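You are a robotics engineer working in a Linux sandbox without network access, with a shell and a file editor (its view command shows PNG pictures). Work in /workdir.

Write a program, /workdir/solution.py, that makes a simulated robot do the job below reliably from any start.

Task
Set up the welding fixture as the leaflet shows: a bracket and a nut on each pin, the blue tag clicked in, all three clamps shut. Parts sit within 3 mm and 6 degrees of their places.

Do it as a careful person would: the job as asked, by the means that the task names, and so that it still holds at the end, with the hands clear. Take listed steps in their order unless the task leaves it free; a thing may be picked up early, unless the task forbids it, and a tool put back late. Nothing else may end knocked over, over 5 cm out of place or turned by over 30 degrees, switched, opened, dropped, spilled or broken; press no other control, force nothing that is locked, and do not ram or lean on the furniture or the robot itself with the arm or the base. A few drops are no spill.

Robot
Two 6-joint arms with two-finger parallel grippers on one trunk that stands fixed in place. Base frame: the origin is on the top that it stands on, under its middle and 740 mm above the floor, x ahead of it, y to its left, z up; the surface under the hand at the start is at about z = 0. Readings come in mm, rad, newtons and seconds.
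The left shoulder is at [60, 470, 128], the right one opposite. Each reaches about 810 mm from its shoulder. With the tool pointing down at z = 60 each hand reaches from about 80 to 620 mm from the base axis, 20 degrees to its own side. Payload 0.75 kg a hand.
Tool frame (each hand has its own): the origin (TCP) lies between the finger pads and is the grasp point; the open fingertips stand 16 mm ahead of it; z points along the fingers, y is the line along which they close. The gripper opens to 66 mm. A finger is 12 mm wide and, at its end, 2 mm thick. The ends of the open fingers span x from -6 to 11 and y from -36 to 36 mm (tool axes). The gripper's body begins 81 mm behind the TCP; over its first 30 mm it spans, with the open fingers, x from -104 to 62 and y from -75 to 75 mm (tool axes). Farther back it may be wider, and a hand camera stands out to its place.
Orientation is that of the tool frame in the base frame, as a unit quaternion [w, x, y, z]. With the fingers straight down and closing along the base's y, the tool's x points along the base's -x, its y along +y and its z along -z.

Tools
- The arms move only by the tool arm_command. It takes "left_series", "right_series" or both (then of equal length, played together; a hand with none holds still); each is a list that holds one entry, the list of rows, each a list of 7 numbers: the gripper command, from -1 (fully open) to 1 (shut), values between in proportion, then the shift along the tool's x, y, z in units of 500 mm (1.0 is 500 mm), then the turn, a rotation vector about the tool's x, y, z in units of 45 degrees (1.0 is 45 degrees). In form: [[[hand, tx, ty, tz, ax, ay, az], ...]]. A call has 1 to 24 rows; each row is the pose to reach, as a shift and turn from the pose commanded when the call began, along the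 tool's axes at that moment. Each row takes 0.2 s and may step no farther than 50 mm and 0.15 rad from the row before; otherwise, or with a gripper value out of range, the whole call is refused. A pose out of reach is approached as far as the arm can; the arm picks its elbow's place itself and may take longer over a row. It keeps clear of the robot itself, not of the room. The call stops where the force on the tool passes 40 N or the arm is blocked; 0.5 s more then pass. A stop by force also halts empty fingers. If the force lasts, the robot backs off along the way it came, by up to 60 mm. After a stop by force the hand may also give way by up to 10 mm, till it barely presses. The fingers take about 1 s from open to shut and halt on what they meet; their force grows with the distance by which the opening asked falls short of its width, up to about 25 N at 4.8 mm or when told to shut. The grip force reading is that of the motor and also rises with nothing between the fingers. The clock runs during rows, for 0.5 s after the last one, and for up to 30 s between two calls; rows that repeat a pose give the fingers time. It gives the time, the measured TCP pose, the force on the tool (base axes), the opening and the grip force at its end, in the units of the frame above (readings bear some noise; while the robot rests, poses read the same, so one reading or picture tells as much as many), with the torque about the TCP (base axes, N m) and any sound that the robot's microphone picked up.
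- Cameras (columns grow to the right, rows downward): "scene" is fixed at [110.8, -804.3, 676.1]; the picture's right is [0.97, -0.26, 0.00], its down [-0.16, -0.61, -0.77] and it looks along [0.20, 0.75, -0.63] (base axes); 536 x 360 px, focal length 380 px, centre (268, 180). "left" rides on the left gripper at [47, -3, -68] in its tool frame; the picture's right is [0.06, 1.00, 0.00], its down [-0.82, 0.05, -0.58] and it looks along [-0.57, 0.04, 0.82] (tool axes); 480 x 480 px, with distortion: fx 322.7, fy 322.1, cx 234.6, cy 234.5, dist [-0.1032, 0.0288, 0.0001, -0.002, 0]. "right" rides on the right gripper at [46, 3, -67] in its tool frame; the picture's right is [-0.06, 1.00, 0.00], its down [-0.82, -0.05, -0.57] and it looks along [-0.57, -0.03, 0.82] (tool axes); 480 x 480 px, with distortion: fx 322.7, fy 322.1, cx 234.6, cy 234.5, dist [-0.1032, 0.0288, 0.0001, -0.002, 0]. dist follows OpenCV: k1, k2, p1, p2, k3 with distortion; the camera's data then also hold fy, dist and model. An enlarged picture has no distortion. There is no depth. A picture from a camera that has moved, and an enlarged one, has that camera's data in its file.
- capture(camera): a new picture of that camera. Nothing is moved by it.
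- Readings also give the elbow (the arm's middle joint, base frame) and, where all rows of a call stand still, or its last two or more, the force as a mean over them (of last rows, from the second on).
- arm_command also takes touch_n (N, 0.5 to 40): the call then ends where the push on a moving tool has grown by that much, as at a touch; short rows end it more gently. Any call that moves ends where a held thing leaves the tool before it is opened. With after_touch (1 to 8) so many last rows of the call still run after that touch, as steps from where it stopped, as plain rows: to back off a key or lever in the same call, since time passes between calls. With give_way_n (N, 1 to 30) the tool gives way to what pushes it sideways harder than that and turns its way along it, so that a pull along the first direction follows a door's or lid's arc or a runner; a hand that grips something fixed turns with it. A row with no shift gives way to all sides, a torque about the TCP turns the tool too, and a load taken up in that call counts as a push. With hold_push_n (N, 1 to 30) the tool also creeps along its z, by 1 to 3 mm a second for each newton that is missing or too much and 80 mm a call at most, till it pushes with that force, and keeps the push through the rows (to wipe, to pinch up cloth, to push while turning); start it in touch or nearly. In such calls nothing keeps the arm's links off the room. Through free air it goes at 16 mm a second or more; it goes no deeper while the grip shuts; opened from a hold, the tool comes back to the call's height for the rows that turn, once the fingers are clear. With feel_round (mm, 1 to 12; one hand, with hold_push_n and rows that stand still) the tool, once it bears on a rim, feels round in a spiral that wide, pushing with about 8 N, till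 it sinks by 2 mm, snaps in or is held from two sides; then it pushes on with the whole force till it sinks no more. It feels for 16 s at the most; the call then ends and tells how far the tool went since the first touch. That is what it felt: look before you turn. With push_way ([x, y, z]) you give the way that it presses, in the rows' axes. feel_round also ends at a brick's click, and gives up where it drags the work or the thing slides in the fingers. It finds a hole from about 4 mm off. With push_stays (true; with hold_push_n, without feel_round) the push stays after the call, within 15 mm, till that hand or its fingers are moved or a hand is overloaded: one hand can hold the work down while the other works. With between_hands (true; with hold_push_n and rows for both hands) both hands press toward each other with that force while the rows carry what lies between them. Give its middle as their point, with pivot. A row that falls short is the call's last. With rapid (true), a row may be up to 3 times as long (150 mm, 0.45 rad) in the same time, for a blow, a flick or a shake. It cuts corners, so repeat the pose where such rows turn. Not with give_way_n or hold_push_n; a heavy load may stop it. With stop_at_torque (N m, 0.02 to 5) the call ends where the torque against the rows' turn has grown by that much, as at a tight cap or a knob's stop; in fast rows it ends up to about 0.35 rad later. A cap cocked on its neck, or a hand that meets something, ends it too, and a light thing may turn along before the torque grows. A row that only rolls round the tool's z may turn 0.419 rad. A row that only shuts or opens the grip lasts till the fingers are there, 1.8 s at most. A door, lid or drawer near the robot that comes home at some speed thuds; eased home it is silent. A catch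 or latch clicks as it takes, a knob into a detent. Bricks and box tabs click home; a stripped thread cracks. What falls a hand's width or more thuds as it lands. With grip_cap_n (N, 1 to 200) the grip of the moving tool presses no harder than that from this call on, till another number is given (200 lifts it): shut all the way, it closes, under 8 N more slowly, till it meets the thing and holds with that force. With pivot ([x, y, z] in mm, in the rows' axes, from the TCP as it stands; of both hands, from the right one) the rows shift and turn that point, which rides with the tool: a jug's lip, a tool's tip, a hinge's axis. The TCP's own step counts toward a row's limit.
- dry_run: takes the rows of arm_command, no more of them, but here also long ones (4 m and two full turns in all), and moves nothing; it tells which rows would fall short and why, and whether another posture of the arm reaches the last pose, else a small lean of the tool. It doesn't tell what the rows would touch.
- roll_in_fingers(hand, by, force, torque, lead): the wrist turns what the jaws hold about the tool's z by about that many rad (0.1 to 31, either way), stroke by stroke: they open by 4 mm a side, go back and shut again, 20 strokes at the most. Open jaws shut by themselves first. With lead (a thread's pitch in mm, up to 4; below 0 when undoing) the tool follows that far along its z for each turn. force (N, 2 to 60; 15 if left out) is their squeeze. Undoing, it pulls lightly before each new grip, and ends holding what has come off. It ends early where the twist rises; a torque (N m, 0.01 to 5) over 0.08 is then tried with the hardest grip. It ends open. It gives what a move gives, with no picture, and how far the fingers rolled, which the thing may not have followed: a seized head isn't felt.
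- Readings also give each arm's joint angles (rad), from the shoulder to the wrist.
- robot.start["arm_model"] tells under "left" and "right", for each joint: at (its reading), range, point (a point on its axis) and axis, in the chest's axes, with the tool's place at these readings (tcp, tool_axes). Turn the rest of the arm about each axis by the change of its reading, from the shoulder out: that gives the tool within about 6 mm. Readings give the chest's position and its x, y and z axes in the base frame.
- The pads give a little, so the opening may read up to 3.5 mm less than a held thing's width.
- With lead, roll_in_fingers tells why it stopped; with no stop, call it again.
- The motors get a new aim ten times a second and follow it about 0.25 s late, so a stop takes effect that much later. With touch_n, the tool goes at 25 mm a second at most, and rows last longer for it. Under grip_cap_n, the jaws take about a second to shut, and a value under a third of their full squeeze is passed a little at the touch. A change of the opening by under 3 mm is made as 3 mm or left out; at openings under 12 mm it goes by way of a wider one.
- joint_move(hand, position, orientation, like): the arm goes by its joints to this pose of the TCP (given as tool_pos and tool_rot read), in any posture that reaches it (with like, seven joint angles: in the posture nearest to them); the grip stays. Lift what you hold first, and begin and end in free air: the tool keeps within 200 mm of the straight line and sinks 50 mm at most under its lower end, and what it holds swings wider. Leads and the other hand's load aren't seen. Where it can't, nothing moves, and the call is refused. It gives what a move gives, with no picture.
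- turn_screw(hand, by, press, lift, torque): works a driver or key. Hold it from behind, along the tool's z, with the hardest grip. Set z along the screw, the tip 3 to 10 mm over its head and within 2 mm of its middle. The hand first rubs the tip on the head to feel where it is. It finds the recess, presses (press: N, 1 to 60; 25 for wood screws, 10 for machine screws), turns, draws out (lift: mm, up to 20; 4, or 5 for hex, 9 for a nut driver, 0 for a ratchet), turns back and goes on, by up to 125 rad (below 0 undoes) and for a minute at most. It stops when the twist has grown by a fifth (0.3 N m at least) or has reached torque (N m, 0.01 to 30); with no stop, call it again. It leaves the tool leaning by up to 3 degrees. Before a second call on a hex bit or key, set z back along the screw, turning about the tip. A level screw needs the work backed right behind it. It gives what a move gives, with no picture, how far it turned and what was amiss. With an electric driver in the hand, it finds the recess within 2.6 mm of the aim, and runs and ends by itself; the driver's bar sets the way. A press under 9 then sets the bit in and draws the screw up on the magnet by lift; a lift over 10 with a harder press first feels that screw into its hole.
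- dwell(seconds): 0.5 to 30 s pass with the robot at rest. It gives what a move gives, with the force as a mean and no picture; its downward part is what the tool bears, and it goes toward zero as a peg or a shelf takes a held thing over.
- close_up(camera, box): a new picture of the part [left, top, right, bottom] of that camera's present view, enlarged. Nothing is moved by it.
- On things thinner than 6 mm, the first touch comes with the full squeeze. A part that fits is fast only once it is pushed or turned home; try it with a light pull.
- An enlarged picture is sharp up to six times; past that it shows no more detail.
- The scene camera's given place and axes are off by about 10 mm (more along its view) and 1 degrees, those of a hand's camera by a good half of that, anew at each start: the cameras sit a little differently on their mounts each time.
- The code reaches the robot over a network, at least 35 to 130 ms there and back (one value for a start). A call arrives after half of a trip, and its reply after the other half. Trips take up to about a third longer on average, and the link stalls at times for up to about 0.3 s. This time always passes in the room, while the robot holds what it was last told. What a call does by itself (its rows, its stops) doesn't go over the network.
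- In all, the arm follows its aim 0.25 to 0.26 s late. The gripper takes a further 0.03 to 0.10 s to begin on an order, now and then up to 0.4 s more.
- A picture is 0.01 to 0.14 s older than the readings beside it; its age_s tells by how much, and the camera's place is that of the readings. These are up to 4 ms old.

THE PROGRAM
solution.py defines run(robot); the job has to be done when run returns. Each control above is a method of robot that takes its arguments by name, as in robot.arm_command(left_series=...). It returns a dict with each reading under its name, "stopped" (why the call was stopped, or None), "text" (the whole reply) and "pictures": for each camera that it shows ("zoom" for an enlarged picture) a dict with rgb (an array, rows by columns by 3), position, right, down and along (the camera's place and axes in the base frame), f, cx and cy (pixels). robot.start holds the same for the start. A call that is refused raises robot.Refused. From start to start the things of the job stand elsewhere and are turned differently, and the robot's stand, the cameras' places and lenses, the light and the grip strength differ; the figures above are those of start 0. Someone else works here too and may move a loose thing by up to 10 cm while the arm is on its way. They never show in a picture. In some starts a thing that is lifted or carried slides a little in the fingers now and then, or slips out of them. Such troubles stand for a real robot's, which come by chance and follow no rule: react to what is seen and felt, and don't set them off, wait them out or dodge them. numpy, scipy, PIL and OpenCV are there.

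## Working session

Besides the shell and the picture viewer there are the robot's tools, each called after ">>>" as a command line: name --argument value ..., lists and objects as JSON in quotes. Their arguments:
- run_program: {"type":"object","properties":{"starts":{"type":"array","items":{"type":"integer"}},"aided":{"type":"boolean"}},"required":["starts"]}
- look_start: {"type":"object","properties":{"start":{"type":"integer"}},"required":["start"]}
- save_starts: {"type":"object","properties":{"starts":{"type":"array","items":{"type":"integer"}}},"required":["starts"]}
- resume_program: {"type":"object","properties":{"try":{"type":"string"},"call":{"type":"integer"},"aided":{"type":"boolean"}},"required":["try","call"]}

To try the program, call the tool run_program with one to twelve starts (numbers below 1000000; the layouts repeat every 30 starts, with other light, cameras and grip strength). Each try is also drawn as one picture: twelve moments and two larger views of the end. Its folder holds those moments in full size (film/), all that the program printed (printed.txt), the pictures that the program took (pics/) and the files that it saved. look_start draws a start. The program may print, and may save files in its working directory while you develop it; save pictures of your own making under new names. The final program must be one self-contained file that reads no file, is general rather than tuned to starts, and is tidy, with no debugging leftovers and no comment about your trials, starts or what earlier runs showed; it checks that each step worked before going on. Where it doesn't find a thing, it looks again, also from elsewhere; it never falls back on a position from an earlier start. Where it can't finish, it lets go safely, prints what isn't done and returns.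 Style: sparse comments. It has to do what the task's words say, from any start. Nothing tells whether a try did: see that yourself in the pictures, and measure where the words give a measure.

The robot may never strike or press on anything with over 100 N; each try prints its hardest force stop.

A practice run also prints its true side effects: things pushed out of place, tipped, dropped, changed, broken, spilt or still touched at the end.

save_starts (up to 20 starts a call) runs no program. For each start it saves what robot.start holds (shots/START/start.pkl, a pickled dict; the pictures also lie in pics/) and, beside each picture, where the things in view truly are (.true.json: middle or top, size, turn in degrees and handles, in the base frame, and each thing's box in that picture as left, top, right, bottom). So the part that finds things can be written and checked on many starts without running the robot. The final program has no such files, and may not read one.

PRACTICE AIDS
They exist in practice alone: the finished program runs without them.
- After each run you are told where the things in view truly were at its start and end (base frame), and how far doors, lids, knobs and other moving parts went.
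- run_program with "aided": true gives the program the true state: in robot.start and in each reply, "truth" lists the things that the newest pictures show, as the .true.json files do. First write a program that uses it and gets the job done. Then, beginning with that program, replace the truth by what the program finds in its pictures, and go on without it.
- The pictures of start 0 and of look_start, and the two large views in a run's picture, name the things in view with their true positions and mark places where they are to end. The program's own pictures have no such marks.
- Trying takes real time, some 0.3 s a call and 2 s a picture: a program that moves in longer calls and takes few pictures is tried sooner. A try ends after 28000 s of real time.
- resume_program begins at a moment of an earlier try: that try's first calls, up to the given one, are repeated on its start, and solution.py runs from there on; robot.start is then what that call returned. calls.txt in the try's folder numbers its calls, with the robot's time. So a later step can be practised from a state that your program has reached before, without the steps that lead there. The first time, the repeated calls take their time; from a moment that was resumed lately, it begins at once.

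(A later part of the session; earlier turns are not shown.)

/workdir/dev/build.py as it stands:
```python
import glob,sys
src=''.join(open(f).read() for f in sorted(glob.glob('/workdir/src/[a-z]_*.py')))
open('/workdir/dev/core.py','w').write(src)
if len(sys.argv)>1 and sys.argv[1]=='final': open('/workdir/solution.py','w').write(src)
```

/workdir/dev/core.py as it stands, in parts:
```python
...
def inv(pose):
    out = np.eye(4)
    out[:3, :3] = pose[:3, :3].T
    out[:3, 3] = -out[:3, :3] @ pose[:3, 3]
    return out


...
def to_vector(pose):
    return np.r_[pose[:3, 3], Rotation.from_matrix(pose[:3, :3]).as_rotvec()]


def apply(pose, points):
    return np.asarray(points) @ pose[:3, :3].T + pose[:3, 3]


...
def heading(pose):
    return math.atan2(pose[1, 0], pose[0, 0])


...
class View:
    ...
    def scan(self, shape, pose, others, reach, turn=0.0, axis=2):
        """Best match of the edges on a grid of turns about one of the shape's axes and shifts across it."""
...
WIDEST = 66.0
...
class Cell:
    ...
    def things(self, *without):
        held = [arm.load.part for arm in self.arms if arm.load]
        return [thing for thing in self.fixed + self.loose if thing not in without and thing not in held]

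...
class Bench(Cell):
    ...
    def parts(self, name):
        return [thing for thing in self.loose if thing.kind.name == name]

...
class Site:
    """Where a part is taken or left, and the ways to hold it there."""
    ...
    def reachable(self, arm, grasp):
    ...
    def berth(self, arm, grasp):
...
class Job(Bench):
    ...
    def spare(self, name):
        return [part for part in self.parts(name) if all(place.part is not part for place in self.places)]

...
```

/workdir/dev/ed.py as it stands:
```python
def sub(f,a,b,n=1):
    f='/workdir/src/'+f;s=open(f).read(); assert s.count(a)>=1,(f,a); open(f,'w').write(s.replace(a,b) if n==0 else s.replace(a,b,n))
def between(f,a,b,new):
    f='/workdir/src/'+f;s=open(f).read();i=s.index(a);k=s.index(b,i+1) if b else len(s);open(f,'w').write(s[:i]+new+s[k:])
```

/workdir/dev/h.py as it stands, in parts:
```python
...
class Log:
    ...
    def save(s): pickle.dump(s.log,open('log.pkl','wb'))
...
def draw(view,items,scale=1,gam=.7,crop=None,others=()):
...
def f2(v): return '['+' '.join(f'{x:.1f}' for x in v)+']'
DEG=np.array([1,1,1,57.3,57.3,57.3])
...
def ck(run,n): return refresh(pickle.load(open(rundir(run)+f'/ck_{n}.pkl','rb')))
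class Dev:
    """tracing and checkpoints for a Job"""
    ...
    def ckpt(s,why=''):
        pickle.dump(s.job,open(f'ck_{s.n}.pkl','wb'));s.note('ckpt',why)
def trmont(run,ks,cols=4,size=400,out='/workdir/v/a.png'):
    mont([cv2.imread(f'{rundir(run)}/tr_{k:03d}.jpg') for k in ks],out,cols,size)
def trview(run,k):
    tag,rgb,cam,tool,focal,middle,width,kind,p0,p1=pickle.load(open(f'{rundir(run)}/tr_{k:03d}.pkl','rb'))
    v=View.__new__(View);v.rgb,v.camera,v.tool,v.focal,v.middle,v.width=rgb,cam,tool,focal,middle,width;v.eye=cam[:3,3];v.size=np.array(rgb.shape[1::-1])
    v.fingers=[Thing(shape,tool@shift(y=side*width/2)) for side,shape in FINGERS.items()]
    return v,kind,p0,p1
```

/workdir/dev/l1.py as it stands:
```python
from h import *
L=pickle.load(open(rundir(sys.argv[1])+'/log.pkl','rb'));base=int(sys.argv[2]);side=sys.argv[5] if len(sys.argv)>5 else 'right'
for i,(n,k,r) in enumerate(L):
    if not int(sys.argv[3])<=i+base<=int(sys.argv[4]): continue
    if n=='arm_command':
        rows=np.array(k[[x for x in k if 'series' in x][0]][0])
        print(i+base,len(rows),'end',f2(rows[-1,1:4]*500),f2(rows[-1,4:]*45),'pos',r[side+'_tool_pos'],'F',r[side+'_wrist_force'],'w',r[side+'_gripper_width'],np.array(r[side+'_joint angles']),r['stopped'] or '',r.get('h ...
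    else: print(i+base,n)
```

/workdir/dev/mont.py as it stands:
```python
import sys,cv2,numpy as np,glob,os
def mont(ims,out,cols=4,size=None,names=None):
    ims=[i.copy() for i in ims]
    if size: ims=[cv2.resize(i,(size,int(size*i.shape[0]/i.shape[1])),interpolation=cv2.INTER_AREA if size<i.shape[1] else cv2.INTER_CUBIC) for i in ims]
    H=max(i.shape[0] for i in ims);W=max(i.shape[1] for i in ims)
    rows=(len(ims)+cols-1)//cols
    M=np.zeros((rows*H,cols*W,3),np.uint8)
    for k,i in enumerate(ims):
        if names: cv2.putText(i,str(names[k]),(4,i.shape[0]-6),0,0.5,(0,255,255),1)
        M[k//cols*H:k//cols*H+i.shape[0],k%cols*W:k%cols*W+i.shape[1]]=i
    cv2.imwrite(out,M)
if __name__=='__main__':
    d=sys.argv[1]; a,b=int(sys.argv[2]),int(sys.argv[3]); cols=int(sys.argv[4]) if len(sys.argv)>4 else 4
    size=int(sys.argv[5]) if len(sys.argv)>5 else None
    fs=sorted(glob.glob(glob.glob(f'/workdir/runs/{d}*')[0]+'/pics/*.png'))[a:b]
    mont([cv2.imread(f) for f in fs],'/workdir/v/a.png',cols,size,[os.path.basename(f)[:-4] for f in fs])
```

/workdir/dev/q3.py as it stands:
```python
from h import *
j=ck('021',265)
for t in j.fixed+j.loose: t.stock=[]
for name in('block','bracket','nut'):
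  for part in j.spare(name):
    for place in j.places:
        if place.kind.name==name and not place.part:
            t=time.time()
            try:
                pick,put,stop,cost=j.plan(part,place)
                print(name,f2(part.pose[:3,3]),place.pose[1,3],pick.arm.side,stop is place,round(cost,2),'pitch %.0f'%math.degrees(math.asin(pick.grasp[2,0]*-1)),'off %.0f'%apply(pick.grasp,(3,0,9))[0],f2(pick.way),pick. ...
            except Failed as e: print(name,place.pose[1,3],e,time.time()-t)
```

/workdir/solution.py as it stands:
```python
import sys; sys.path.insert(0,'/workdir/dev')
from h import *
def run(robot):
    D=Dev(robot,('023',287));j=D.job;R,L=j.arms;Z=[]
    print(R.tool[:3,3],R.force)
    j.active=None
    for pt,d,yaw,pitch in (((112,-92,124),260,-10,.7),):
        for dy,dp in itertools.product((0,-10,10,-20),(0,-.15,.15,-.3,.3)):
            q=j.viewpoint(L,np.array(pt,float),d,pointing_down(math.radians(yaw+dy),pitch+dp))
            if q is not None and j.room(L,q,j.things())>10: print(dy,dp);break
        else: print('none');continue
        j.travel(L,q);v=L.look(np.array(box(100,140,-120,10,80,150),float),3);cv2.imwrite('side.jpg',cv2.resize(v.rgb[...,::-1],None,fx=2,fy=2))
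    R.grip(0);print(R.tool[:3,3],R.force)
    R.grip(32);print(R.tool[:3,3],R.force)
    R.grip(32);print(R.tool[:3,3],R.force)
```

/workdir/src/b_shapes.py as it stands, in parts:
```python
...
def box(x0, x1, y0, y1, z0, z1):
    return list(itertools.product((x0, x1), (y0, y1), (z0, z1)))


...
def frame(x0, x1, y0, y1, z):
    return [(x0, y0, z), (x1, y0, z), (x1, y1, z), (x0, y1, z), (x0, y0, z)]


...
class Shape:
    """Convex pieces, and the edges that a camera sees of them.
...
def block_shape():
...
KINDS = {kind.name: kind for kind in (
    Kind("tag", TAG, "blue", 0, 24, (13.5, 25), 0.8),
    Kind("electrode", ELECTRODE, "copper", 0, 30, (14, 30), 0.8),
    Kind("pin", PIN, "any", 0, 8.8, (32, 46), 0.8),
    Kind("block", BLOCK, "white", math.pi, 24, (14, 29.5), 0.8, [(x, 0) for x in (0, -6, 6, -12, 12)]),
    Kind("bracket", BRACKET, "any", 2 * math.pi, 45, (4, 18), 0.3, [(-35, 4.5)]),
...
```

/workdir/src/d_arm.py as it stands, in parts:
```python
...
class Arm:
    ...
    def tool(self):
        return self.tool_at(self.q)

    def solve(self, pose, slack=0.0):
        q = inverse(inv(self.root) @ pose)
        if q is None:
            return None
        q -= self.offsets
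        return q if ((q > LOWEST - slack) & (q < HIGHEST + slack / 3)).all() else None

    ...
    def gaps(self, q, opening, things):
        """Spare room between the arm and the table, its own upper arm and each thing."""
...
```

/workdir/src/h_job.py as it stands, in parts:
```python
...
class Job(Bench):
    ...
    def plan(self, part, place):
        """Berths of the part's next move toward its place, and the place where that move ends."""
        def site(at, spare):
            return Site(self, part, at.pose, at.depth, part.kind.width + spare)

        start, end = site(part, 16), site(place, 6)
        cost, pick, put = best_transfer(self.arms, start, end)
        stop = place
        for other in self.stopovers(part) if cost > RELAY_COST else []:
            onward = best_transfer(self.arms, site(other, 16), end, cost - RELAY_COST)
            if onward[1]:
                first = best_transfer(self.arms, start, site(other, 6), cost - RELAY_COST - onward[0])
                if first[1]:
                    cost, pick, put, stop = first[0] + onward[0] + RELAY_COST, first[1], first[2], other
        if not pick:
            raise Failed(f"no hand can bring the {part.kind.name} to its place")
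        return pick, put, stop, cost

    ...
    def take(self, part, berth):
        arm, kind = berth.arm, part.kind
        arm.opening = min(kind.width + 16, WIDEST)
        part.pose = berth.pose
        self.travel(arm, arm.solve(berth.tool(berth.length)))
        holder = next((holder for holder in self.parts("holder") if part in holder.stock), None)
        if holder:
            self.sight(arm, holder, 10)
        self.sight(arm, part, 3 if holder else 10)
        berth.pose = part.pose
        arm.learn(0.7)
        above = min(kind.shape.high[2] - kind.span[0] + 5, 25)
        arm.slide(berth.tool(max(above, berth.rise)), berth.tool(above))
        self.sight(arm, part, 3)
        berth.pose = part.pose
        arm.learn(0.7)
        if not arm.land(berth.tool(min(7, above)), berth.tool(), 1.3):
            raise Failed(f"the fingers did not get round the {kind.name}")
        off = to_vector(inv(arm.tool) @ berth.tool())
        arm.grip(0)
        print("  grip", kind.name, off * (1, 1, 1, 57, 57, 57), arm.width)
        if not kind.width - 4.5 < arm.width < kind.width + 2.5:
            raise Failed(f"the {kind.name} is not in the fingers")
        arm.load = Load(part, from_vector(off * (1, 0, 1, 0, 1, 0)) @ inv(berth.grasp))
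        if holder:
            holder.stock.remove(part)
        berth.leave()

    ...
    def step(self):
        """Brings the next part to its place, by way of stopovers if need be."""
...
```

```bash
cd /workdir/dev; python3 build.py; cat > q4.py <<'E'
from h import *
j=ck('021',265)
for t in j.fixed+j.loose: t.stock=[]
names={id(t):(t.kind.name if t.kind else [k for k,v in globals().items() if v is t.shape][0]) for t in j.fixed+j.loose}
for part in j.spare('bracket'):
    print(f2(part.pose[:3,3]),math.degrees(heading(part.pose)))
    s=Site(j,part,part.pose,0,61)
    for arm in j.arms:
        for g in part.kind.grasps:
            for cost,pose in s.reachable(arm,g):
                q=arm.solve(pose@g);gp=arm.gaps(q,61,s.things);k=gp[2:].argmin()
                b=s.berth(arm,g)
                print('  ',arm.side,f2(g[:3,2]),round(cost,2),f2(gp[:2]),round(gp[2:].min(),1),names[id(s.things[k])],b and (b.cost,b.length))
print(j.leaflet.pose)
E
python3 q4.py
```

```text
Traceback (most recent call last):
  File "/workdir/dev/q4.py", line 4, in <module>
    names={id(t):(t.kind.name if t.kind else [k for k,v in globals().items() if v is t.shape][0]) for t in j.fixed+j.loose}
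                                             ~~~~~~~~~~~~~~~~~~~~~~~~~~~~~~~~~~~~~~~~~~~~~~~~^^^
IndexError: list index out of range
```

```bash
cd /workdir; ls runs/021_start6 | head -30; ls runs/021_start6/film; cat v/layouts.txt | sed -n 80,200p
```

```text
calls.txt
ck_174.pkl
ck_181.pkl
ck_192.pkl
ck_199.pkl
ck_210.pkl
ck_217.pkl
ck_228.pkl
ck_248.pkl
ck_259.pkl
ck_265.pkl
film
film.png
log.pkl
pics
printed.txt
solution.py
tr_001.jpg
tr_001.pkl
tr_002.jpg
tr_002.pkl
tr_003.jpg
tr_003.pkl
tr_004.jpg
tr_004.pkl
tr_005.jpg
tr_005.pkl
tr_006.jpg
tr_006.pkl
tr_007.jpg
00_0s.png
01_24s.png
02_48s.png
03_77s.png
04_112s.png
05_145s.png
06_191s.png
07_231s.png
08_295s.png
09_371s.png
10_439s.png
11_532s.png
    black locating [(251, -143, -88), (311, -140, -88), (371, -138, -88)]
    blue data tag [(292, -216, -38)]
    bracket blank [(90, 230, 41), (265, 405, -66), (475, 423, 111)]
    copper electro [(190, -55, -102), (345, -297, -41), (253, -351, 173)]
    white rest blo [(458, -180, -9), (432, -301, 12), (147, -173, 137)]
== 14 L [289.1, 25.4, 240.3] R [365.8, -365.3, 282.5] cam [-109.2 -475.7  916.6] 432.5
    black locating [(307, -245, -105), (365, -261, -105), (423, -276, -105)]
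    blue data tag [(624, -211, -51)]
    bracket blank [(181, 266, -48), (360, 301, -77), (486, 200, 88)]
    copper electro [(206, -283, 72), (505, -188, -15)]
    middle red cla [(454, 0, 0)]
    white rest blo [(507, -359, 91), (381, -360, -61), (108, -98, 76)]
== 15 L [288.5, 31.3, 241.5] R [407.3, -412.8, 244.1] cam [-238.2 -505.7  890.9] 431.1
    black locating [(243, -247, -83), (302, -240, -83), (362, -232, -83)]
    blue data tag [(493, -66, -129)]
    bracket blank [(90, 280, -139), (327, 290, -88), (480, 365, -173)]
    copper electro [(137, -191, 147), (435, -251, 12), (165, -359, 32)]
    white rest blo [(223, -422, -1), (585, -334, -2), (376, -360, -69)]
== 16 L [288.3, 35.5, 273.4] R [270.6, -229.0, 313.8] cam [-100.5  609.8  934.2] 345.8
    black locating [(186, -160, -91), (246, -161, -91), (306, -162, -91)]
    blue data tag [(418, -362, 84)]
    bracket blank [(222, 470, 74), (337, 420, -89), (482, 495, 122)]
    copper electro [(385, -113, 2), (550, -226, -108), (134, 11, 180)]
    white rest blo [(130, -214, 4), (398, -189, 16), (264, -371, -161)]
== 17 L [396.8, 470.5, 296.7] R [301.5, -327.2, 302.0] cam [-159.1  385.2  978.8] 415.0
    black locating [(149, -214, -86), (208, -210, -86), (268, -206, -86)]
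    blue data tag [(279, -388, 27)]
    bracket blank [(251, 346, -90), (77, 193, -79), (359, 390, 110)]
    copper electro [(360, -465, 110), (445, -363, 122), (223, -424, 58)]
    white rest blo [(488, -266, 75), (390, -238, 59), (270, -302, 15)]
== 18 L [289.4, 26.1, 263.9] R [298.8, -293.3, 311.2] cam [-29.7 640.7 867.2] 373.1
    black locating [(268, -207, -94), (328, -212, -94), (387, -216, -94)]
    bracket blank [(65, 153, -115), (342, 359, -97), (464, 340, 92)]
    copper electro [(170, -169, 2), (456, -213, 150), (478, -15, -7)]
    middle red cla [(454, 50, 0)]
    white rest blo [(50, -212, -19), (374, -427, -85), (406, -356, 180)]
== 19 L [300.5, 470.1, 315.1] R [264.5, -381.2, 317.2] cam [-345.6 -418.   789.8] 379.9
    black locating [(250, -250, -76), (308, -236, -76), (367, -221, -76)]
    blue data tag [(100, -93, -166)]
    bracket blank [(140, 280, 33), (299, 312, -87), (388, 382, -91)]
    copper electro [(229, -319, 162), (434, -111, -125), (529, -192, -176)]
    white rest blo [(-26, -111, 175), (407, -330, -27), (118, -327, 124)]
== 20 L [395.7, 469.8, 204.6] R [248.4, -336.9, 369.2] cam [-277.5  599.4  819.3] 412.2
    black locating [(251, -251, -88), (311, -248, -88), (371, -246, -88)]
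    blue data tag [(466, -204, -36)]
    bracket blank [(110, 184, 81), (329, 344, 93), (586, 353, 104)]
    copper electro [(85, -286, -123), (74, -105, 61), (474, -493, -151)]
    white rest blo [(284, -360, 151), (514, -276, 7), (524, -389, -164)]
== 21 L [396.0, 469.8, 205.0] R [395.3, -470.0, 204.5] cam [-374.5  469.7  886.4] 380.1
    black locating [(212, -319, -79)]
    bracket blank [(51, 316, 44), (228, 239, -102), (453, 249, 118)]
    copper electro [(407, -254, -99), (325, -393, 46), (194, -393, 82)]
    leaflet [(597, -104, -89)]
    left red clamp [(404, 50, 0)]
    middle red cla [(404, -50, 0)]
    right red clam [(404, -150, 0)]
    white rest blo [(340, -488, 141), (59, -230, -80), (424, -350, 44)]
== 22 L [300.0, 470.1, 316.9] R [270.2, -229.4, 319.1] cam [-223.2  587.3  777.9] 447.1
    black locating [(225, -239, -119), (278, -268, -119), (330, -298, -119)]
    blue data tag [(522, -13, 117)]
    bracket blank [(160, 235, -2), (379, 360, -173), (474, 206, -67)]
    copper electro [(125, -86, 136), (288, -462, -106), (494, -273, -8)]
    white rest blo [(600, -300, -24), (154, -259, 95), (366, -461, -60)]
== 23 L [395.7, 470.2, 203.8] R [395.8, -470.5, 204.7] cam [-301.2  598.  1248.8] 494.5
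    black locating [(299, -259, -80)]
    blue data tag [(377, -359, 71)]
    bracket blank [(194, 298, 115), (0, 186, -139), (439, 355, 44)]
    copper electro [(172, -385, -90), (370, -88, 102), (-23, -111, 37)]
    leaflet [(525, -86, -87)]
    left red clamp [(354, 100, 0)]
    right red clam [(354, -100, 0)]
    white rest blo [(42, -326, -139), (230, -526, 85), (276, -338, 10)]
== 24 L [396.6, 469.6, 290.1] R [300.2, -361.1, 295.3] cam [-126.1  524.1  899.1] 362.3
    black locating [(250, -185, -91), (310, -186, -91)]
    blue data tag [(291, -352, -143)]
    bracket blank [(79, 263, -73), (303, 322, -106), (553, 347, -38)]
    copper electro [(397, -200, 53), (475, -283, 56), (324, -245, 67)]
    left red clamp [(404, 150, 0)]
    white rest blo [(35, -255, -67), (436, -119, -87), (393, -348, 21)]
== 25 L [396.9, 470.8, 306.9] R [345.6, -435.8, 311.1] cam [-189.   564.9  818.8] 367.4
    black locating [(272, -246, -92), (332, -248, -92), (392, -250, -92)]
    blue data tag [(178, -299, 24)]
    bracket blank [(165, 329, 0), (386, 312, -85), (529, 320, 52)]
    copper electro [(568, -353, 52), (488, -209, -111), (448, -326, 154)]
    white rest blo [(239, -478, 92), (179, -381, 102), (325, -488, 45)]
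== 26 L [395.6, 471.1, 203.9] R [276.7, -314.0, 362.7] cam [-189.1 -408.6  870.8] 397.5
    black locating [(160, -240, -70), (217, -219, -70), (273, -198, -70)]
    blue data tag [(405, -188, 1)]
    bracket blank [(152, 291, -46), (361, 371, -95), (491, 217, -97)]
    copper electro [(225, -311, -14), (219, -385, 31), (153, -342, 11)]
    white rest blo [(283, -327, -69), (495, -189, 65), (442, -274, -169)]
== 27 L [396.0, 470.0, 238.5] R [413.4, -331.0, 243.2] cam [-148.4  572.5  862. ] 361.3
    black locating [(210, -275, -106)]
    blue data tag [(504, 84, -132)]
    bracket blank [(107, 247, 123), (332, 325, -65), (510, 292, 166)]
    copper electro [(497, -169, -23), (126, -161, 119), (59, -260, -59)]
    leaflet [(643, 11, -91)]
    left red clamp [(454, 100, 0)]
    middle red cla [(454, 0, 0)]
    right red clam [(454, -100, 0)]
    white rest blo [(450, -333, -4), (219, -522, -106), (403, -467, 47)]
== 28 L [346.3, 75.8, 241.6] R [328.9, -257.9, 243.7] cam [ 130.6 -651.6  893.3] 362.3
    black locating [(298, -142, -88)]
    blue data tag [(435, -220, -51)]
    bracket blank [(319, 373, -123), (90, 262, 86), (592, 351, 12)]
    copper electro [(499, -195, -14), (99, 11, -70), (369, -141, -88)]
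    left red clamp [(454, 200, 0)]
    middle red cla [(454, 100, 0)]
    right red clam [(454, 0, 0)]
    white rest blo [(369, -272, 96), (441, -120, 12), (164, -344, -67)]
== 29 L [289.0, 29.0, 242.1] R [329.6, -257.9, 283.4] cam [-101.8  401.3 1479.2] 494.5
    black locating [(289, -156, -96), (349, -162, -96)]
    blue data tag [(46, -98, 34)]
    bracket blank [(71, 178, -118), (251, 451, -84), (460, 447, -81)]
    copper electro [(283, -323, 101), (508, -294, -165), (271, -227, 105)]
    middle red cla [(454, 100, 0)]
    right red clam [(454, 0, 0)]
    white rest blo [(350, -321, 73), (575, -260, -71), (483, -156, -28)]
```

```bash
cd /workdir/dev; cat > q4.py <<'E'
from h import *
j=ck('021',265)
for t in j.fixed+j.loose: t.stock=[]
names={id(t):(t.kind.name if t.kind else 'fixed%d'%j.fixed.index(t)) for t in j.fixed+j.loose}
for part in j.spare('bracket'):
    print(f2(part.pose[:3,3]),math.degrees(heading(part.pose)))
    s=Site(j,part,part.pose,0,61)
    for arm in j.arms:
        for g in part.kind.grasps:
            for cost,pose in s.reachable(arm,g):
                q=arm.solve(pose@g);gp=arm.gaps(q,61,s.things);k=gp[2:].argmin()
                b=s.berth(arm,g)
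                print('  ',arm.side,f2(g[:3,2]),f2(g[:3,0]),round(cost,2),f2(gp[:2]),round(gp[2:].min(),1),names[id(s.things[k])],b and (b.cost,b.length))
print(j.leaflet.pose)
E
python3 q4.py
```

```text
[199.2 169.6 0.2] 84.43207941841351
   left [0.0 0.0 -1.0] [-1.0 0.0 0.0] 0.37 [4.2 204.7] -2.0 fixed0 None
   left [0.0 0.0 -1.0] [1.0 -0.0 0.0] 0.36 [4.2 204.8] -2.0 fixed0 None
   left [0.1 0.0 -1.0] [-1.0 0.0 -0.1] 0.42 [4.2 204.4] -5.4 fixed10 None
   left [-0.1 0.0 -1.0] [1.0 -0.0 -0.1] 0.41 [4.2 204.9] -0.6 fixed0 None
   left [-0.1 0.0 -1.0] [-1.0 0.0 0.1] 0.42 [4.1 205.0] -0.6 fixed0 None
   left [0.1 -0.0 -1.0] [1.0 -0.0 0.1] 0.41 [4.1 204.4] -9.1 fixed10 None
   left [0.3 0.0 -1.0] [-1.0 0.0 -0.3] 0.56 [4.2 203.4] -11.8 fixed10 None
   left [-0.3 0.0 -1.0] [1.0 -0.0 -0.3] 0.55 [4.2 206.1] -0.5 fixed0 None
   left [-0.3 0.0 -1.0] [-1.0 0.0 0.3] 0.56 [4.1 206.3] -0.5 fixed0 None
   left [0.3 -0.0 -1.0] [1.0 -0.0 0.3] 0.55 [4.1 204.8] -12.9 fixed10 None
[133.4 420.4 0.3] -134.12262885421342
   left [0.0 0.0 -1.0] [-1.0 0.0 0.0] 0.37 [4.2 178.3] 20.0 fixed0 (np.float64(0.3744251043401082), np.int64(47))
   left [0.0 0.0 -1.0] [1.0 -0.0 0.0] 0.36 [4.2 190.5] 20.0 fixed0 (np.float64(0.3589248722295174), np.int64(47))
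   left [0.1 0.0 -1.0] [-1.0 0.0 -0.1] 0.42 [4.3 175.6] 20.0 fixed0 (np.float64(0.4213231197130535), np.int64(47))
   left [-0.1 0.0 -1.0] [1.0 -0.0 -0.1] 0.41 [4.2 181.5] 20.0 fixed0 (np.float64(0.4111249173400337), np.int64(47))
   left [-0.1 0.0 -1.0] [-1.0 0.0 0.1] 0.42 [4.2 179.6] 20.0 fixed0 (np.float64(0.4231521893229431), np.int64(47))
   left [0.1 -0.0 -1.0] [1.0 -0.0 0.1] 0.4 [4.2 198.0] 20.0 fixed0 (np.float64(0.4033455196185818), np.int64(47))
   left [0.3 0.0 -1.0] [-1.0 0.0 -0.3] 0.56 [4.3 171.2] 20.0 fixed0 (np.float64(0.5589330795445846), np.int64(47))
   left [-0.3 0.0 -1.0] [1.0 -0.0 -0.3] 0.56 [4.2 171.7] 20.0 fixed0 (np.float64(0.5562242993744975), np.int64(47))
   left [-0.3 0.0 -1.0] [-1.0 0.0 0.3] 0.56 [4.2 169.6] 20.0 fixed0 (np.float64(0.5632380853119813), np.int64(47))
   left [0.3 -0.0 -1.0] [1.0 -0.0 0.3] 0.54 [4.2 202.9] 20.0 fixed0 (np.float64(0.5392744376956358), np.int64(47))
[-46.0 298.1 0.2] 12.803115535128152
   left [0.0 0.0 -1.0] [-1.0 0.0 0.0] 0.36 [4.2 36.6] 7.6 fixed4 (np.float64(0.3625137156656995), np.int64(47))
   left [0.0 0.0 -1.0] [1.0 -0.0 0.0] 0.37 [4.2 33.1] 7.0 fixed4 (np.float64(0.37050854757283885), np.int64(91))
   left [0.1 0.0 -1.0] [-1.0 0.0 -0.1] 0.42 [4.2 28.4] 6.2 fixed4 (np.float64(0.42159854560311627), np.int64(91))
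   left [-0.1 0.0 -1.0] [1.0 -0.0 -0.1] 0.42 [4.2 42.9] 9.7 fixed4 (np.float64(0.42082183201716983), np.int64(47))
   left [-0.1 0.0 -1.0] [-1.0 0.0 0.1] 0.41 [4.2 47.0] 9.5 fixed4 (np.float64(0.40739208690049244), np.int64(47))
   left [0.1 -0.0 -1.0] [1.0 -0.0 0.1] 0.43 [4.2 26.0] 4.9 fixed4 (np.float64(0.44647769642038077), np.int64(91))
   left [0.3 0.0 -1.0] [-1.0 0.0 -0.3] 0.59 [4.2 23.6] 1.6 fixed4 (np.float64(0.9075541183707942), np.int64(102))
   left [-0.3 0.0 -1.0] [1.0 -0.0 -0.3] 0.56 [4.2 53.5] 11.1 fixed4 (np.float64(0.560800354804087), np.int64(47))
   left [-0.3 0.0 -1.0] [-1.0 0.0 0.3] 0.54 [4.1 58.1] 11.3 fixed4 (np.float64(0.5433577153407705), np.int64(47))
   left [0.3 -0.0 -1.0] [1.0 -0.0 0.3] 0.59 [4.1 22.4] -0.4 fixed4 None
[[  1.    -0.03   0.   266.  ]
 [  0.03   1.     0.    15.  ]
 [  0.     0.     1.     0.  ]
 [  0.     0.     0.     1.  ]]
```

View /workdir/runs/021_start6/film.png

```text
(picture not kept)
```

```bash
cd /workdir/dev; cat > e1.py <<'E'
from ed import *
sub('h_job.py','start, end = site(part, 16), site(place, 6)','start, end = site(part, 10), site(place, 6)')
sub('h_job.py','site(other, 16)','site(other, 10)')
sub('h_job.py','arm.opening = min(kind.width + 16, WIDEST)','arm.opening = kind.width + 10')
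E
cat ed.py; python3 e1.py; python3 build.py; python3 q3.py
cat > ../solution.py <<'E'
import sys; sys.path.insert(0,'/workdir/dev')
from h import *
def run(robot):
    D=Dev(robot,('021',265));j=D.job
    for t in j.fixed+j.loose: t.stock=[]
    j.parts('holder')[0].stock=j.spare('nut')
    try:
        while any(not p.part for p in j.places): j.step(); D.ckpt('step')
    finally: D.R.save()
E
```

```text
def sub(f,a,b,n=1):
    f='/workdir/src/'+f;s=open(f).read(); assert s.count(a)>=1,(f,a); open(f,'w').write(s.replace(a,b) if n==0 else s.replace(a,b,n))
def between(f,a,b,new):
    f='/workdir/src/'+f;s=open(f).read();i=s.index(a);k=s.index(b,i+1) if b else len(s);open(f,'w').write(s[:i]+new+s[k:])
block [160.2 -269.7 -0.1] -100.0 right True 0.99 pitch -24 off 6 [0.0 0.0 1.0] 69 [-0.0 -0.4 0.9] 61.0 0.8s
block [160.2 -269.7 -0.1] 0.0 right True 0.99 pitch -24 off 6 [0.0 0.0 1.0] 69 [-0.0 -0.4 0.9] 61.0 0.5s
block [272.2 -249.0 -0.1] -100.0 right True 1.0 pitch -24 off 6 [0.0 0.0 1.0] 47 [-0.0 -0.4 0.9] 61.0 0.7s
block [272.2 -249.0 -0.1] 0.0 right True 1.0 pitch -24 off 6 [0.0 0.0 1.0] 47 [-0.0 -0.4 0.9] 61.0 0.5s
bracket [199.2 169.6 0.2] -100.85710718935536 left True 1.68 pitch 17 off -35 [0.1 0.7 0.7] 80 [0.0 0.0 1.0] 52 0.8s
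bracket [199.2 169.6 0.2] -1.6328395666123594 left True 1.68 pitch 17 off -35 [0.1 0.7 0.7] 80 [0.0 0.0 1.0] 52 0.8s
bracket [199.2 169.6 0.2] 98.98587538008601 left True 1.68 pitch 17 off -35 [0.1 0.7 0.7] 80 [0.0 0.0 1.0] 52 0.8s
bracket [133.4 420.4 0.3] -100.85710718935536 left True 0.9 pitch -9 off -35 [0.0 0.0 1.0] 47 [0.0 0.0 1.0] 52 0.3s
bracket [133.4 420.4 0.3] -1.6328395666123594 left True 0.72 pitch -0 off -35 [0.0 0.0 1.0] 47 [0.0 0.0 1.0] 52 0.0s
bracket [133.4 420.4 0.3] 98.98587538008601 left True 0.72 pitch -0 off -35 [0.0 0.0 1.0] 47 [0.0 0.0 1.0] 52 0.0s
bracket [-46.0 298.1 0.2] -100.85710718935536 left True 0.88 pitch -9 off -35 [0.0 0.0 1.0] 47 [0.0 0.0 1.0] 52 0.4s
bracket [-46.0 298.1 0.2] -1.6328395666123594 left True 0.73 pitch -0 off -35 [0.0 0.0 1.0] 91 [0.0 0.0 1.0] 52 0.1s
bracket [-46.0 298.1 0.2] 98.98587538008601 left True 0.73 pitch -0 off -35 [0.0 0.0 1.0] 91 [0.0 0.0 1.0] 52 0.1s
nut [-51.9 -215.5 19.9] -100.85710718935536 right True 0.38 pitch -0 off 0 [0.0 0.0 1.0] 46.12161502677749 [0.0 0.0 1.0] 50 1.7s
nut [-51.9 -215.5 19.9] -1.6328395666123594 right True 0.39 pitch -0 off 0 [0.0 0.0 1.0] 46.12161502677749 [0.0 0.0 1.0] 50 1.7s
nut [-51.9 -215.5 19.9] 98.98587538008601 right True 1.19 pitch 24 off -2 [0.0 0.0 1.0] 46.12161502677749 [-0.2 -0.4 0.9] 50 1.4s
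nut [7.6 -223.6 19.9] -100.85710718935536 right True 0.38 pitch -0 off 0 [0.0 0.0 1.0] 46.111040396416485 [0.0 0.0 1.0] 50 1.7s
nut [7.6 -223.6 19.9] -1.6328395666123594 right True 0.39 pitch -0 off 0 [0.0 0.0 1.0] 46.111040396416485 [0.0 0.0 1.0] 50 1.6s
nut [7.6 -223.6 19.9] 98.98587538008601 right True 1.19 pitch 24 off -2 [0.0 0.0 1.0] 46.111040396416485 [-0.2 -0.4 0.9] 50 0.8s
nut [67.0 -231.7 19.9] -100.85710718935536 right True 0.38 pitch -0 off 0 [0.0 0.0 1.0] 46.10046576605548 [0.0 0.0 1.0] 50 1.7s
nut [67.0 -231.7 19.9] -1.6328395666123594 right True 0.38 pitch -0 off 0 [0.0 0.0 1.0] 46.10046576605548 [0.0 0.0 1.0] 50 1.6s
nut [67.0 -231.7 19.9] 98.98587538008601 right True 1.19 pitch 24 off -2 [0.0 0.0 1.0] 46.10046576605548 [-0.2 -0.4 0.9] 50 0.7s
```

>>> resume_program --try "021_start6" --call 265

```text
start 6: the program crashed; ended at 598 s after 31 calls; force stops 0; side effects: fix rest0 is still touched; picture: runs/026_start6/film.png
truly, at the start (base frame, mm): copper electrode middle [417.0, -314.0, 15.0], turned -112.0 degrees; white rest block middle [517.0, -199.0, 21.0], turned -20.0 degrees; bracket blank middle [185.0, 345.0, 17.0], turned 12.0 degrees; weld nut middle [193.0, -165.0, 24.0], turned -98.0 degrees; copper electrode middle [277.0, -473.0, 15.0], turned -159.0 degrees; black locating pin middle [248.0, -209.0, 31.0], turned -98.0 degrees; white rest block middle [47.0, -173.0, 21.0], turned -82.0 degrees; bracket blank middle [388.0, 481.0, 17.0], turned -135.0 degrees; weld nut middle [253.0, -173.0, 24.0], turned -98.0 degrees; copper electrode middle [324.0, -351.0, 15.0], turned 28.0 degrees; black locating pin middle [307.0, -217.0, 31.0], turned -98.0 degrees; white rest block middle [405.0, -220.0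, 21.0], turned 117.0 degrees; bracket blank middle [444.0, 205.0, 17.0], turned 84.0 degrees; weld nut middle [312.0, -182.0, 24.0], turned -98.0 degrees; blue data tag middle [407.0, -150.0, 13.0], turned 83.0 degrees; middle red clamp middle [404.0, 50.0, 79.0], turned to 90.0 degrees (shut 0.0, open 90.0)
truly, at the end (base frame, mm): copper electrode middle [245.0, -50.0, 23.0], turned -66.0 degrees; black locating pin middle [245.0, 150.0, 35.0], turned -135.0 degrees; white rest block middle [320.0, 61.0, 37.0], turned 90.0 degrees; bracket blank middle [185.0, 345.0, 17.0], turned 12.0 degrees; weld nut middle [192.0, -168.0, 24.0], turned -98.0 degrees; copper electrode middle [244.0, 150.0, 23.0], turned 153.0 degrees; black locating pin middle [244.0, 50.0, 35.0], turned -75.0 degrees; white rest block middle [320.0, 149.0, 29.0], turned 90.0 degrees; bracket blank middle [388.0, 481.0, 17.0], turned -135.0 degrees; weld nut middle [251.0, -176.0, 24.0], turned -98.0 degrees; copper electrode middle [244.0, 50.0, 23.0], turned 74.0 degrees; white rest block middle [405.0, -220.0, 21.0], turned 117.0 degrees; bracket blank middle [444.0, 205.0, 17.0], turned 84.0 degrees; blue data tag middle [183.0, 0.0, 21.0], turned 82.0 degrees; middle red clamp middle [404.0, 50.0, 79.0], turned to 90.0 degrees (shut 0.0, open 90.0); right red clamp middle [404.0, -50.0, 79.0], turned to 90.0 degrees (shut 0.0, open 90.0)
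truly, parts that move: middle red clamp turns from 0 (shut) to 90 (open) degrees: 90 at the start, 90 to 90 on the way, 90 at the end; left red clamp turns from 0 (shut) to 90 (open) degrees: 90 at the start, 90 to 90 on the way, 90 at the end; right red clamp turns from 0 (shut) to 90 (open) degrees: 90 at the start, 90 to 90 on the way, 90 at the end
Traceback (most recent call last):
  File "solution.py", line 8, in run
    while any(not p.part for p in j.places): j.step(); D.ckpt('step')
                                             ~~~~~~^^
  File "/workdir/dev/core.py", line 1482, in step
    self.put(put, stop)
    ~~~~~~~~^^^^^^^^^^^
  File "/workdir/dev/core.py", line 1422, in put
    raise Failed(f"the {part.kind.name} does not go down")
core.Failed: the block does not go down
```

```bash
cd /workdir/dev; cat ../runs/026_start6/trace.txt; python3 l1.py 026 265 280 300 right; python3 -c "
from h import *
trmont('026',range(1,5),4,400)"
```

```text
265 move block right True 1.0 24
269 #1 take block r [0.3 0.5 -0.1 -0.0 -0.0 0.1] 134 0.94 1.00 x1.4
271 #2 take block r [-0.2 0.1 0.1 -0.0 -0.0 -0.0] 130 0.92 0.93 x1.3
274   grip block [0.7 0.6 0.8 -0.5 0.2 0.1] 23.1
279 #3 load block r [2.5 -0.3 -2.8 0.2 -0.8 -0.2] 112 0.59 0.56 x1.2
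280   over [0.5 -1.8 16.2]
280 ckpt over
281   press 5 [0.0 0.0] [0.4 2.4 -1.3] [1.6 2.6 6.0]
283   press 5 [-0.3 -1.2] [0.3 1.5 -1.2] [2.0 3.1 7.2]
285   press 5 [-0.4 -1.9] [0.3 0.7 -1.2] [2.6 3.4 7.1]
287   press 5 [-0.6 -2.3] [0.4 -1.0 -1.2] [2.1 1.7 5.3]
289 #4 load block r [2.0 -0.7 -1.5 -0.1 0.2 -0.1] 116 0.62 0.57 x1.2
289   over [0.3 -0.6 15.0]
289 ckpt over
291   press 5 [0.0 0.0] [0.8 2.4 -2.9] [1.7 1.8 7.1]
294   press 5 [-0.5 -1.1] [0.3 1.1 -3.0] [-0.1 -0.6 6.0]
295   down [1.3 5.6 7.1] [-6.9 -12.0 5.8]
296   down [1.2 6.7 5.7] [2.4 3.2 10.1]
280 8 end [7.5 -2.3 37.8] [0.1 1.4 -0.8] pos [317.8, 38.5, 54.8] F [-6.2, -10.2, 0.8] w 23.1 [1.03 0.59 0.   1.34 0.25 0.85 2.49]  
281 6 end [-9.6 -2.7 13.8] [0.4 -0.4 0.1] pos [317.5, 42.0, 47.0] F [2.1, 1.8, 7.0] w 23.1 [1.03 0.6  0.   1.36 0.28 0.81 2.46]  
282 3 end [18.9 3.7 -34.5] [-1.4 2.2 -0.4] pos [317.1, 38.4, 54.5] F [-1.2, -1.4, -6.6] w 23.1 [1.03 0.59 0.   1.36 0.26 0.83 2.47]  
283 6 end [-21.4 -4.5 33.0] [1.4 -2.2 0.4] pos [317.2, 41.1, 47.1] F [2.7, 4.3, 7.0] w 23.1 [1.03 0.6  0.   1.36 0.28 0.81 2.46]  
284 3 end [19.3 3.7 -34.2] [-1.4 2.2 -0.4] pos [317.0, 37.6, 57.2] F [-1.3, -1.6, -5.0] w 23.1 [1.03 0.58 0.   1.36 0.27 0.83 2.47]  
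285 6 end [-21.4 -4.5 33.0] [1.4 -2.2 0.4] pos [317.2, 40.2, 47.1] F [3.1, 3.6, 7.1] w 23.1 [1.03 0.59 0.   1.37 0.28 0.8  2.46]  
286 3 end [19.8 3.5 -34.0] [-1.4 2.2 -0.4] pos [316.5, 37.0, 55.8] F [-0.7, -0.2, -5.8] w 23.1 [1.03 0.58 0.   1.36 0.26 0.83 2.48]  
287 6 end [-21.4 -4.5 32.9] [1.4 -2.2 0.4] pos [317.4, 38.7, 47.2] F [1.5, 0.7, 6.5] w 23.1 [1.03 0.59 0.   1.37 0.27 0.81 2.46]  
288 4 end [22.6 3.5 -33.0] [-1.3 2.3 -0.5] pos [317.9, 40.0, 54.8] F [-1.2, -1.9, -6.4] w 23.1 [1.03 0.59 0.   1.34 0.26 0.84 2.48]  
289 close_up
290 6 end [-20.0 -4.5 31.9] [1.3 -2.3 0.4] pos [317.5, 41.1, 47.6] F [0.9, -0.7, 5.1] w 23.1 [1.04 0.6  0.   1.35 0.26 0.82 2.47]  
291 4 end [-1.7 -0.1 3.6] [0.0 0.0 -0.0] pos [317.9, 42.8, 46.9] F [1.4, 1.7, 7.6] w 23.1 [1.04 0.6  0.   1.36 0.27 0.8  2.47]  
292 4 end [20.7 3.4 -38.1] [-1.4 2.2 -0.4] pos [317.0, 39.8, 57.9] F [0.5, 0.9, -5.7] w 23.1 [1.04 0.58 0.   1.35 0.26 0.84 2.48]  
293 6 end [-21.3 -4.6 33.1] [1.4 -2.2 0.4] pos [316.7, 39.8, 47.9] F [3.1, 2.7, 4.3] w 23.1 [1.04 0.59 0.   1.37 0.27 0.81 2.47]  
294 4 end [-1.7 -0.1 3.6] [0.0 0.0 -0.0] pos [317.3, 41.3, 46.7] F [-0.6, -2.5, 5.2] w 23.1 [1.04 0.6  0.   1.37 0.27 0.8  2.46]  
295 4 end [5.3 2.6 2.5] [-0.4 0.7 -0.2] pos [318.2, 45.7, 46.8] F [-6.7, -11.4, 5.7] w 23.1 [1.04 0.61 0.   1.35 0.27 0.8  2.47]  
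296 4 end [-7.0 -2.3 6.4] [0.4 -0.7 0.1] pos [318.0, 46.6, 45.3] F [3.4, 4.0, 9.8] w 23.1 [1.04 0.61 0.   1.35 0.28 0.79 2.46]  
```

View /workdir/runs/026_start6/film.png

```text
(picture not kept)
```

```bash
cd /workdir/dev; python3 -c "
from h import *
trmont('026',range(1,5),2,700)"
```

```text
(no output)
```

View /workdir/v/a.png

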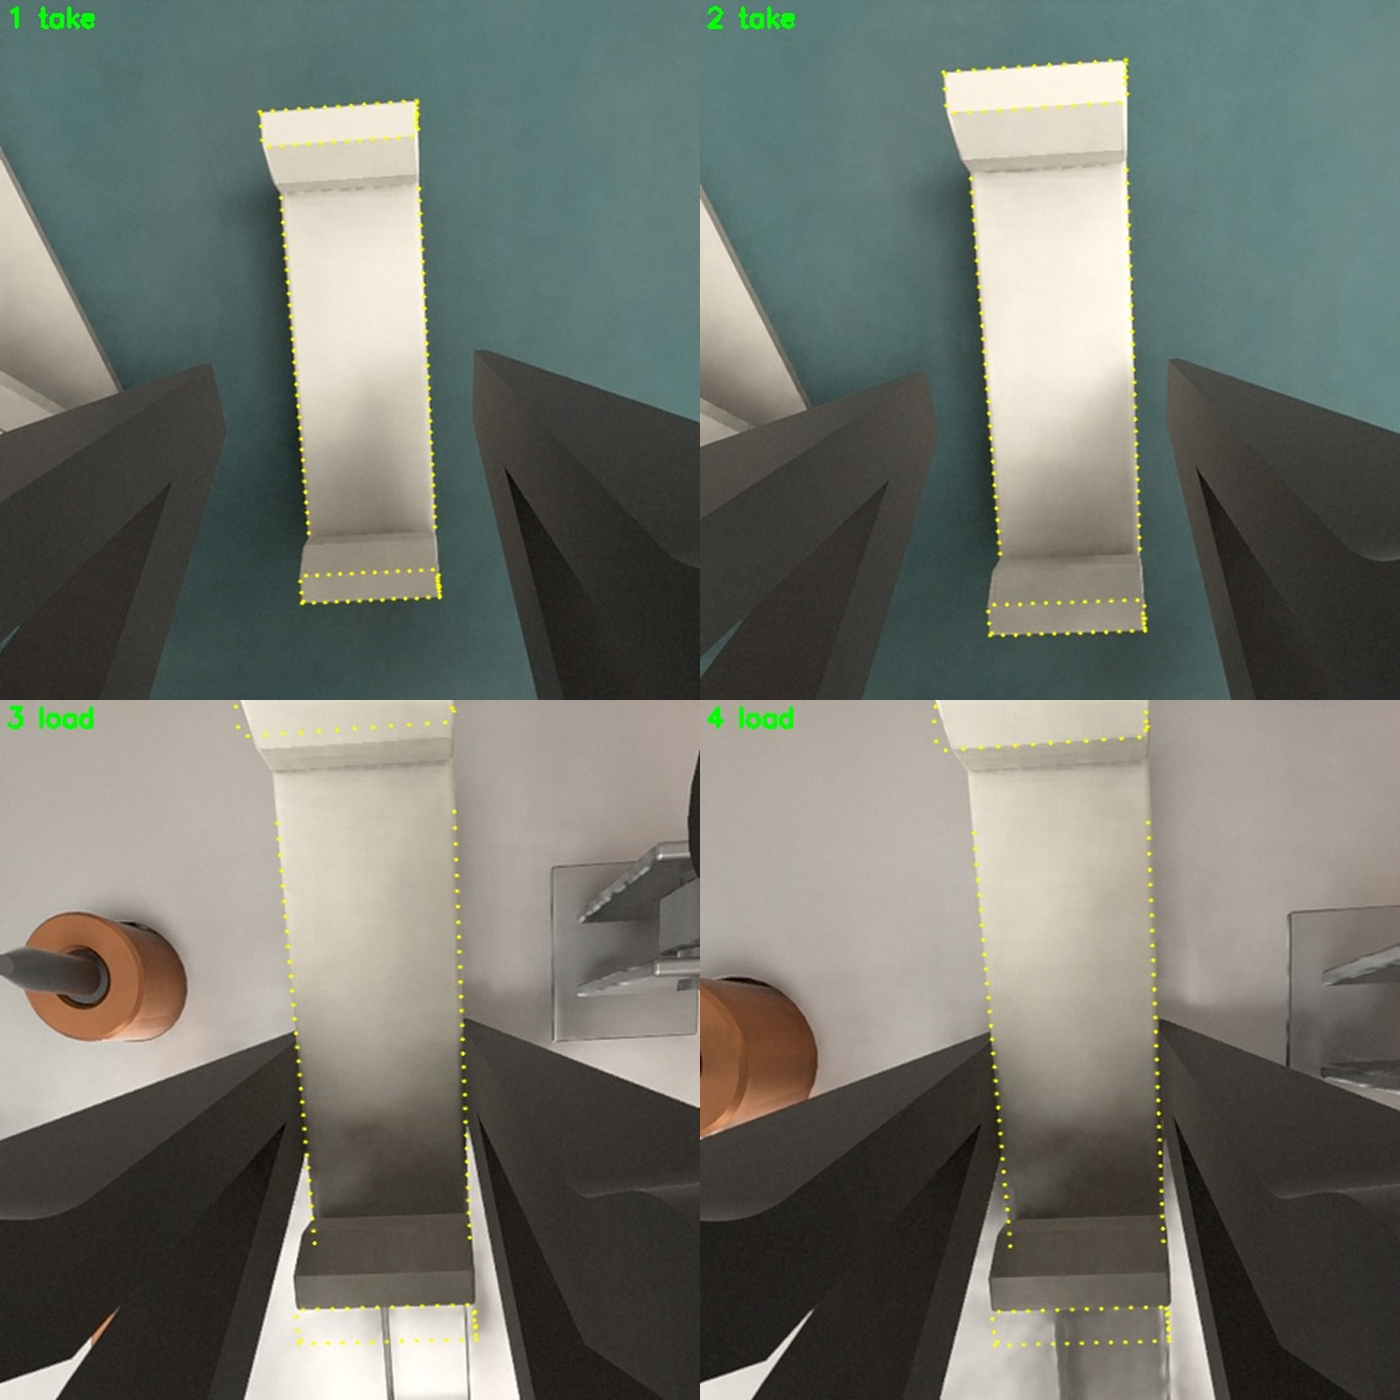

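```bash
cd /workdir/dev; cat > e1.py <<'E'
from ed import *
between('b_shapes.py','def block_shape','def finger_shape','''def block_shape():
    ear = ((31, 29.5), (31, 35.5), (34.5, 42), (39.5, 42), (39.5, 0))
    pieces, lines = [box(-39.5, 39.5, -12, 12, 0, 29.5)], [frame(-39.5, 39.5, -12, 12, 0)]
    for side in (-1, 1):
        pieces.append([(side * x, y, z) for x, z in ear for y in (-12, 12)])
        lines += [[(side * x, -12, z), (side * x, 12, z)] for x, z in ear[:4]]
        lines += [[(0, y, 29.5)] + [(side * x, y, z) for x, z in ear] for y in (-12, 12)]
    return Shape(pieces, lines, slack=0.35)


''')
E
python3 e1.py; python3 build.py; cat > t1.py <<'E'
from h import *
ims=[]
for k in (2,3,4):
    v,kind,p0,p1=trview('026',k)
    if k==4: p0=v.tool@seat0
    if k==3: seat0=inv(v.tool)@p0
    K=KINDS[kind]
    for reach,turn in ((2,0),(6,.15),(12,.4)):
        t=time.time()
        start=v.scan(K.shape,p0,[],reach,turn,axis=1)
        fit=v.fit(K.shape,p0,[],(reach,1.5,reach,.01,.04+turn,K.play),start=start,about=apply(inv(p0)@v.tool,(3,0,9)))
        print(k,reach,f2(to_vector(inv(p0)@start)*DEG),f2(to_vector(inv(p0)@fit.pose)*DEG),fit.count,round(fit.share,2),round(time.time()-t,2))
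    ims.append(draw(v,[(K.shape,fit.pose,(0,255,255))],scale=1.5))
mont(ims,'/workdir/v/a.png',3,650)
E
python3 t1.py
```

```text
2 2 [0.0 0.0 -0.0 0.0 0.0 0.0] [0.1 0.1 -0.0 -0.0 -0.6 0.0] 206 0.91 0.03
2 6 [0.3 0.0 0.0 -0.0 -0.9 0.0] [0.3 0.1 -0.0 -0.0 -0.9 0.0] 206 0.91 0.24
2 12 [0.7 0.0 0.0 -0.0 -1.9 0.0] [0.3 0.1 -0.0 -0.0 -0.9 0.0] 206 0.91 0.27
3 2 [0.9 0.0 -0.9 0.0 0.0 0.0] [0.9 -0.5 -0.7 0.1 0.1 0.1] 176 0.37 0.03
3 6 [-2.3 0.0 -2.7 -0.0 -0.9 0.0] [-2.5 -0.4 -2.8 0.0 -0.9 -0.1] 167 0.83 0.43
3 12 [-1.4 0.0 -2.4 -0.0 -3.8 0.0] [-2.5 -0.4 -2.7 0.0 -0.9 -0.1] 167 0.84 0.53
4 2 [-2.1 0.0 -1.2 0.0 0.0 0.0] [-2.5 -0.4 -2.7 0.0 -0.9 -0.1] 167 0.86 0.02
4 6 [-2.3 -0.0 -2.7 -0.0 -1.7 -0.0] [-2.5 -0.4 -2.7 0.0 -1.0 -0.1] 167 0.86 0.46
4 12 [-2.2 -0.0 -3.1 -0.0 -1.9 -0.0] [-2.5 -0.4 -2.8 0.0 -1.0 -0.1] 167 0.86 0.62
```

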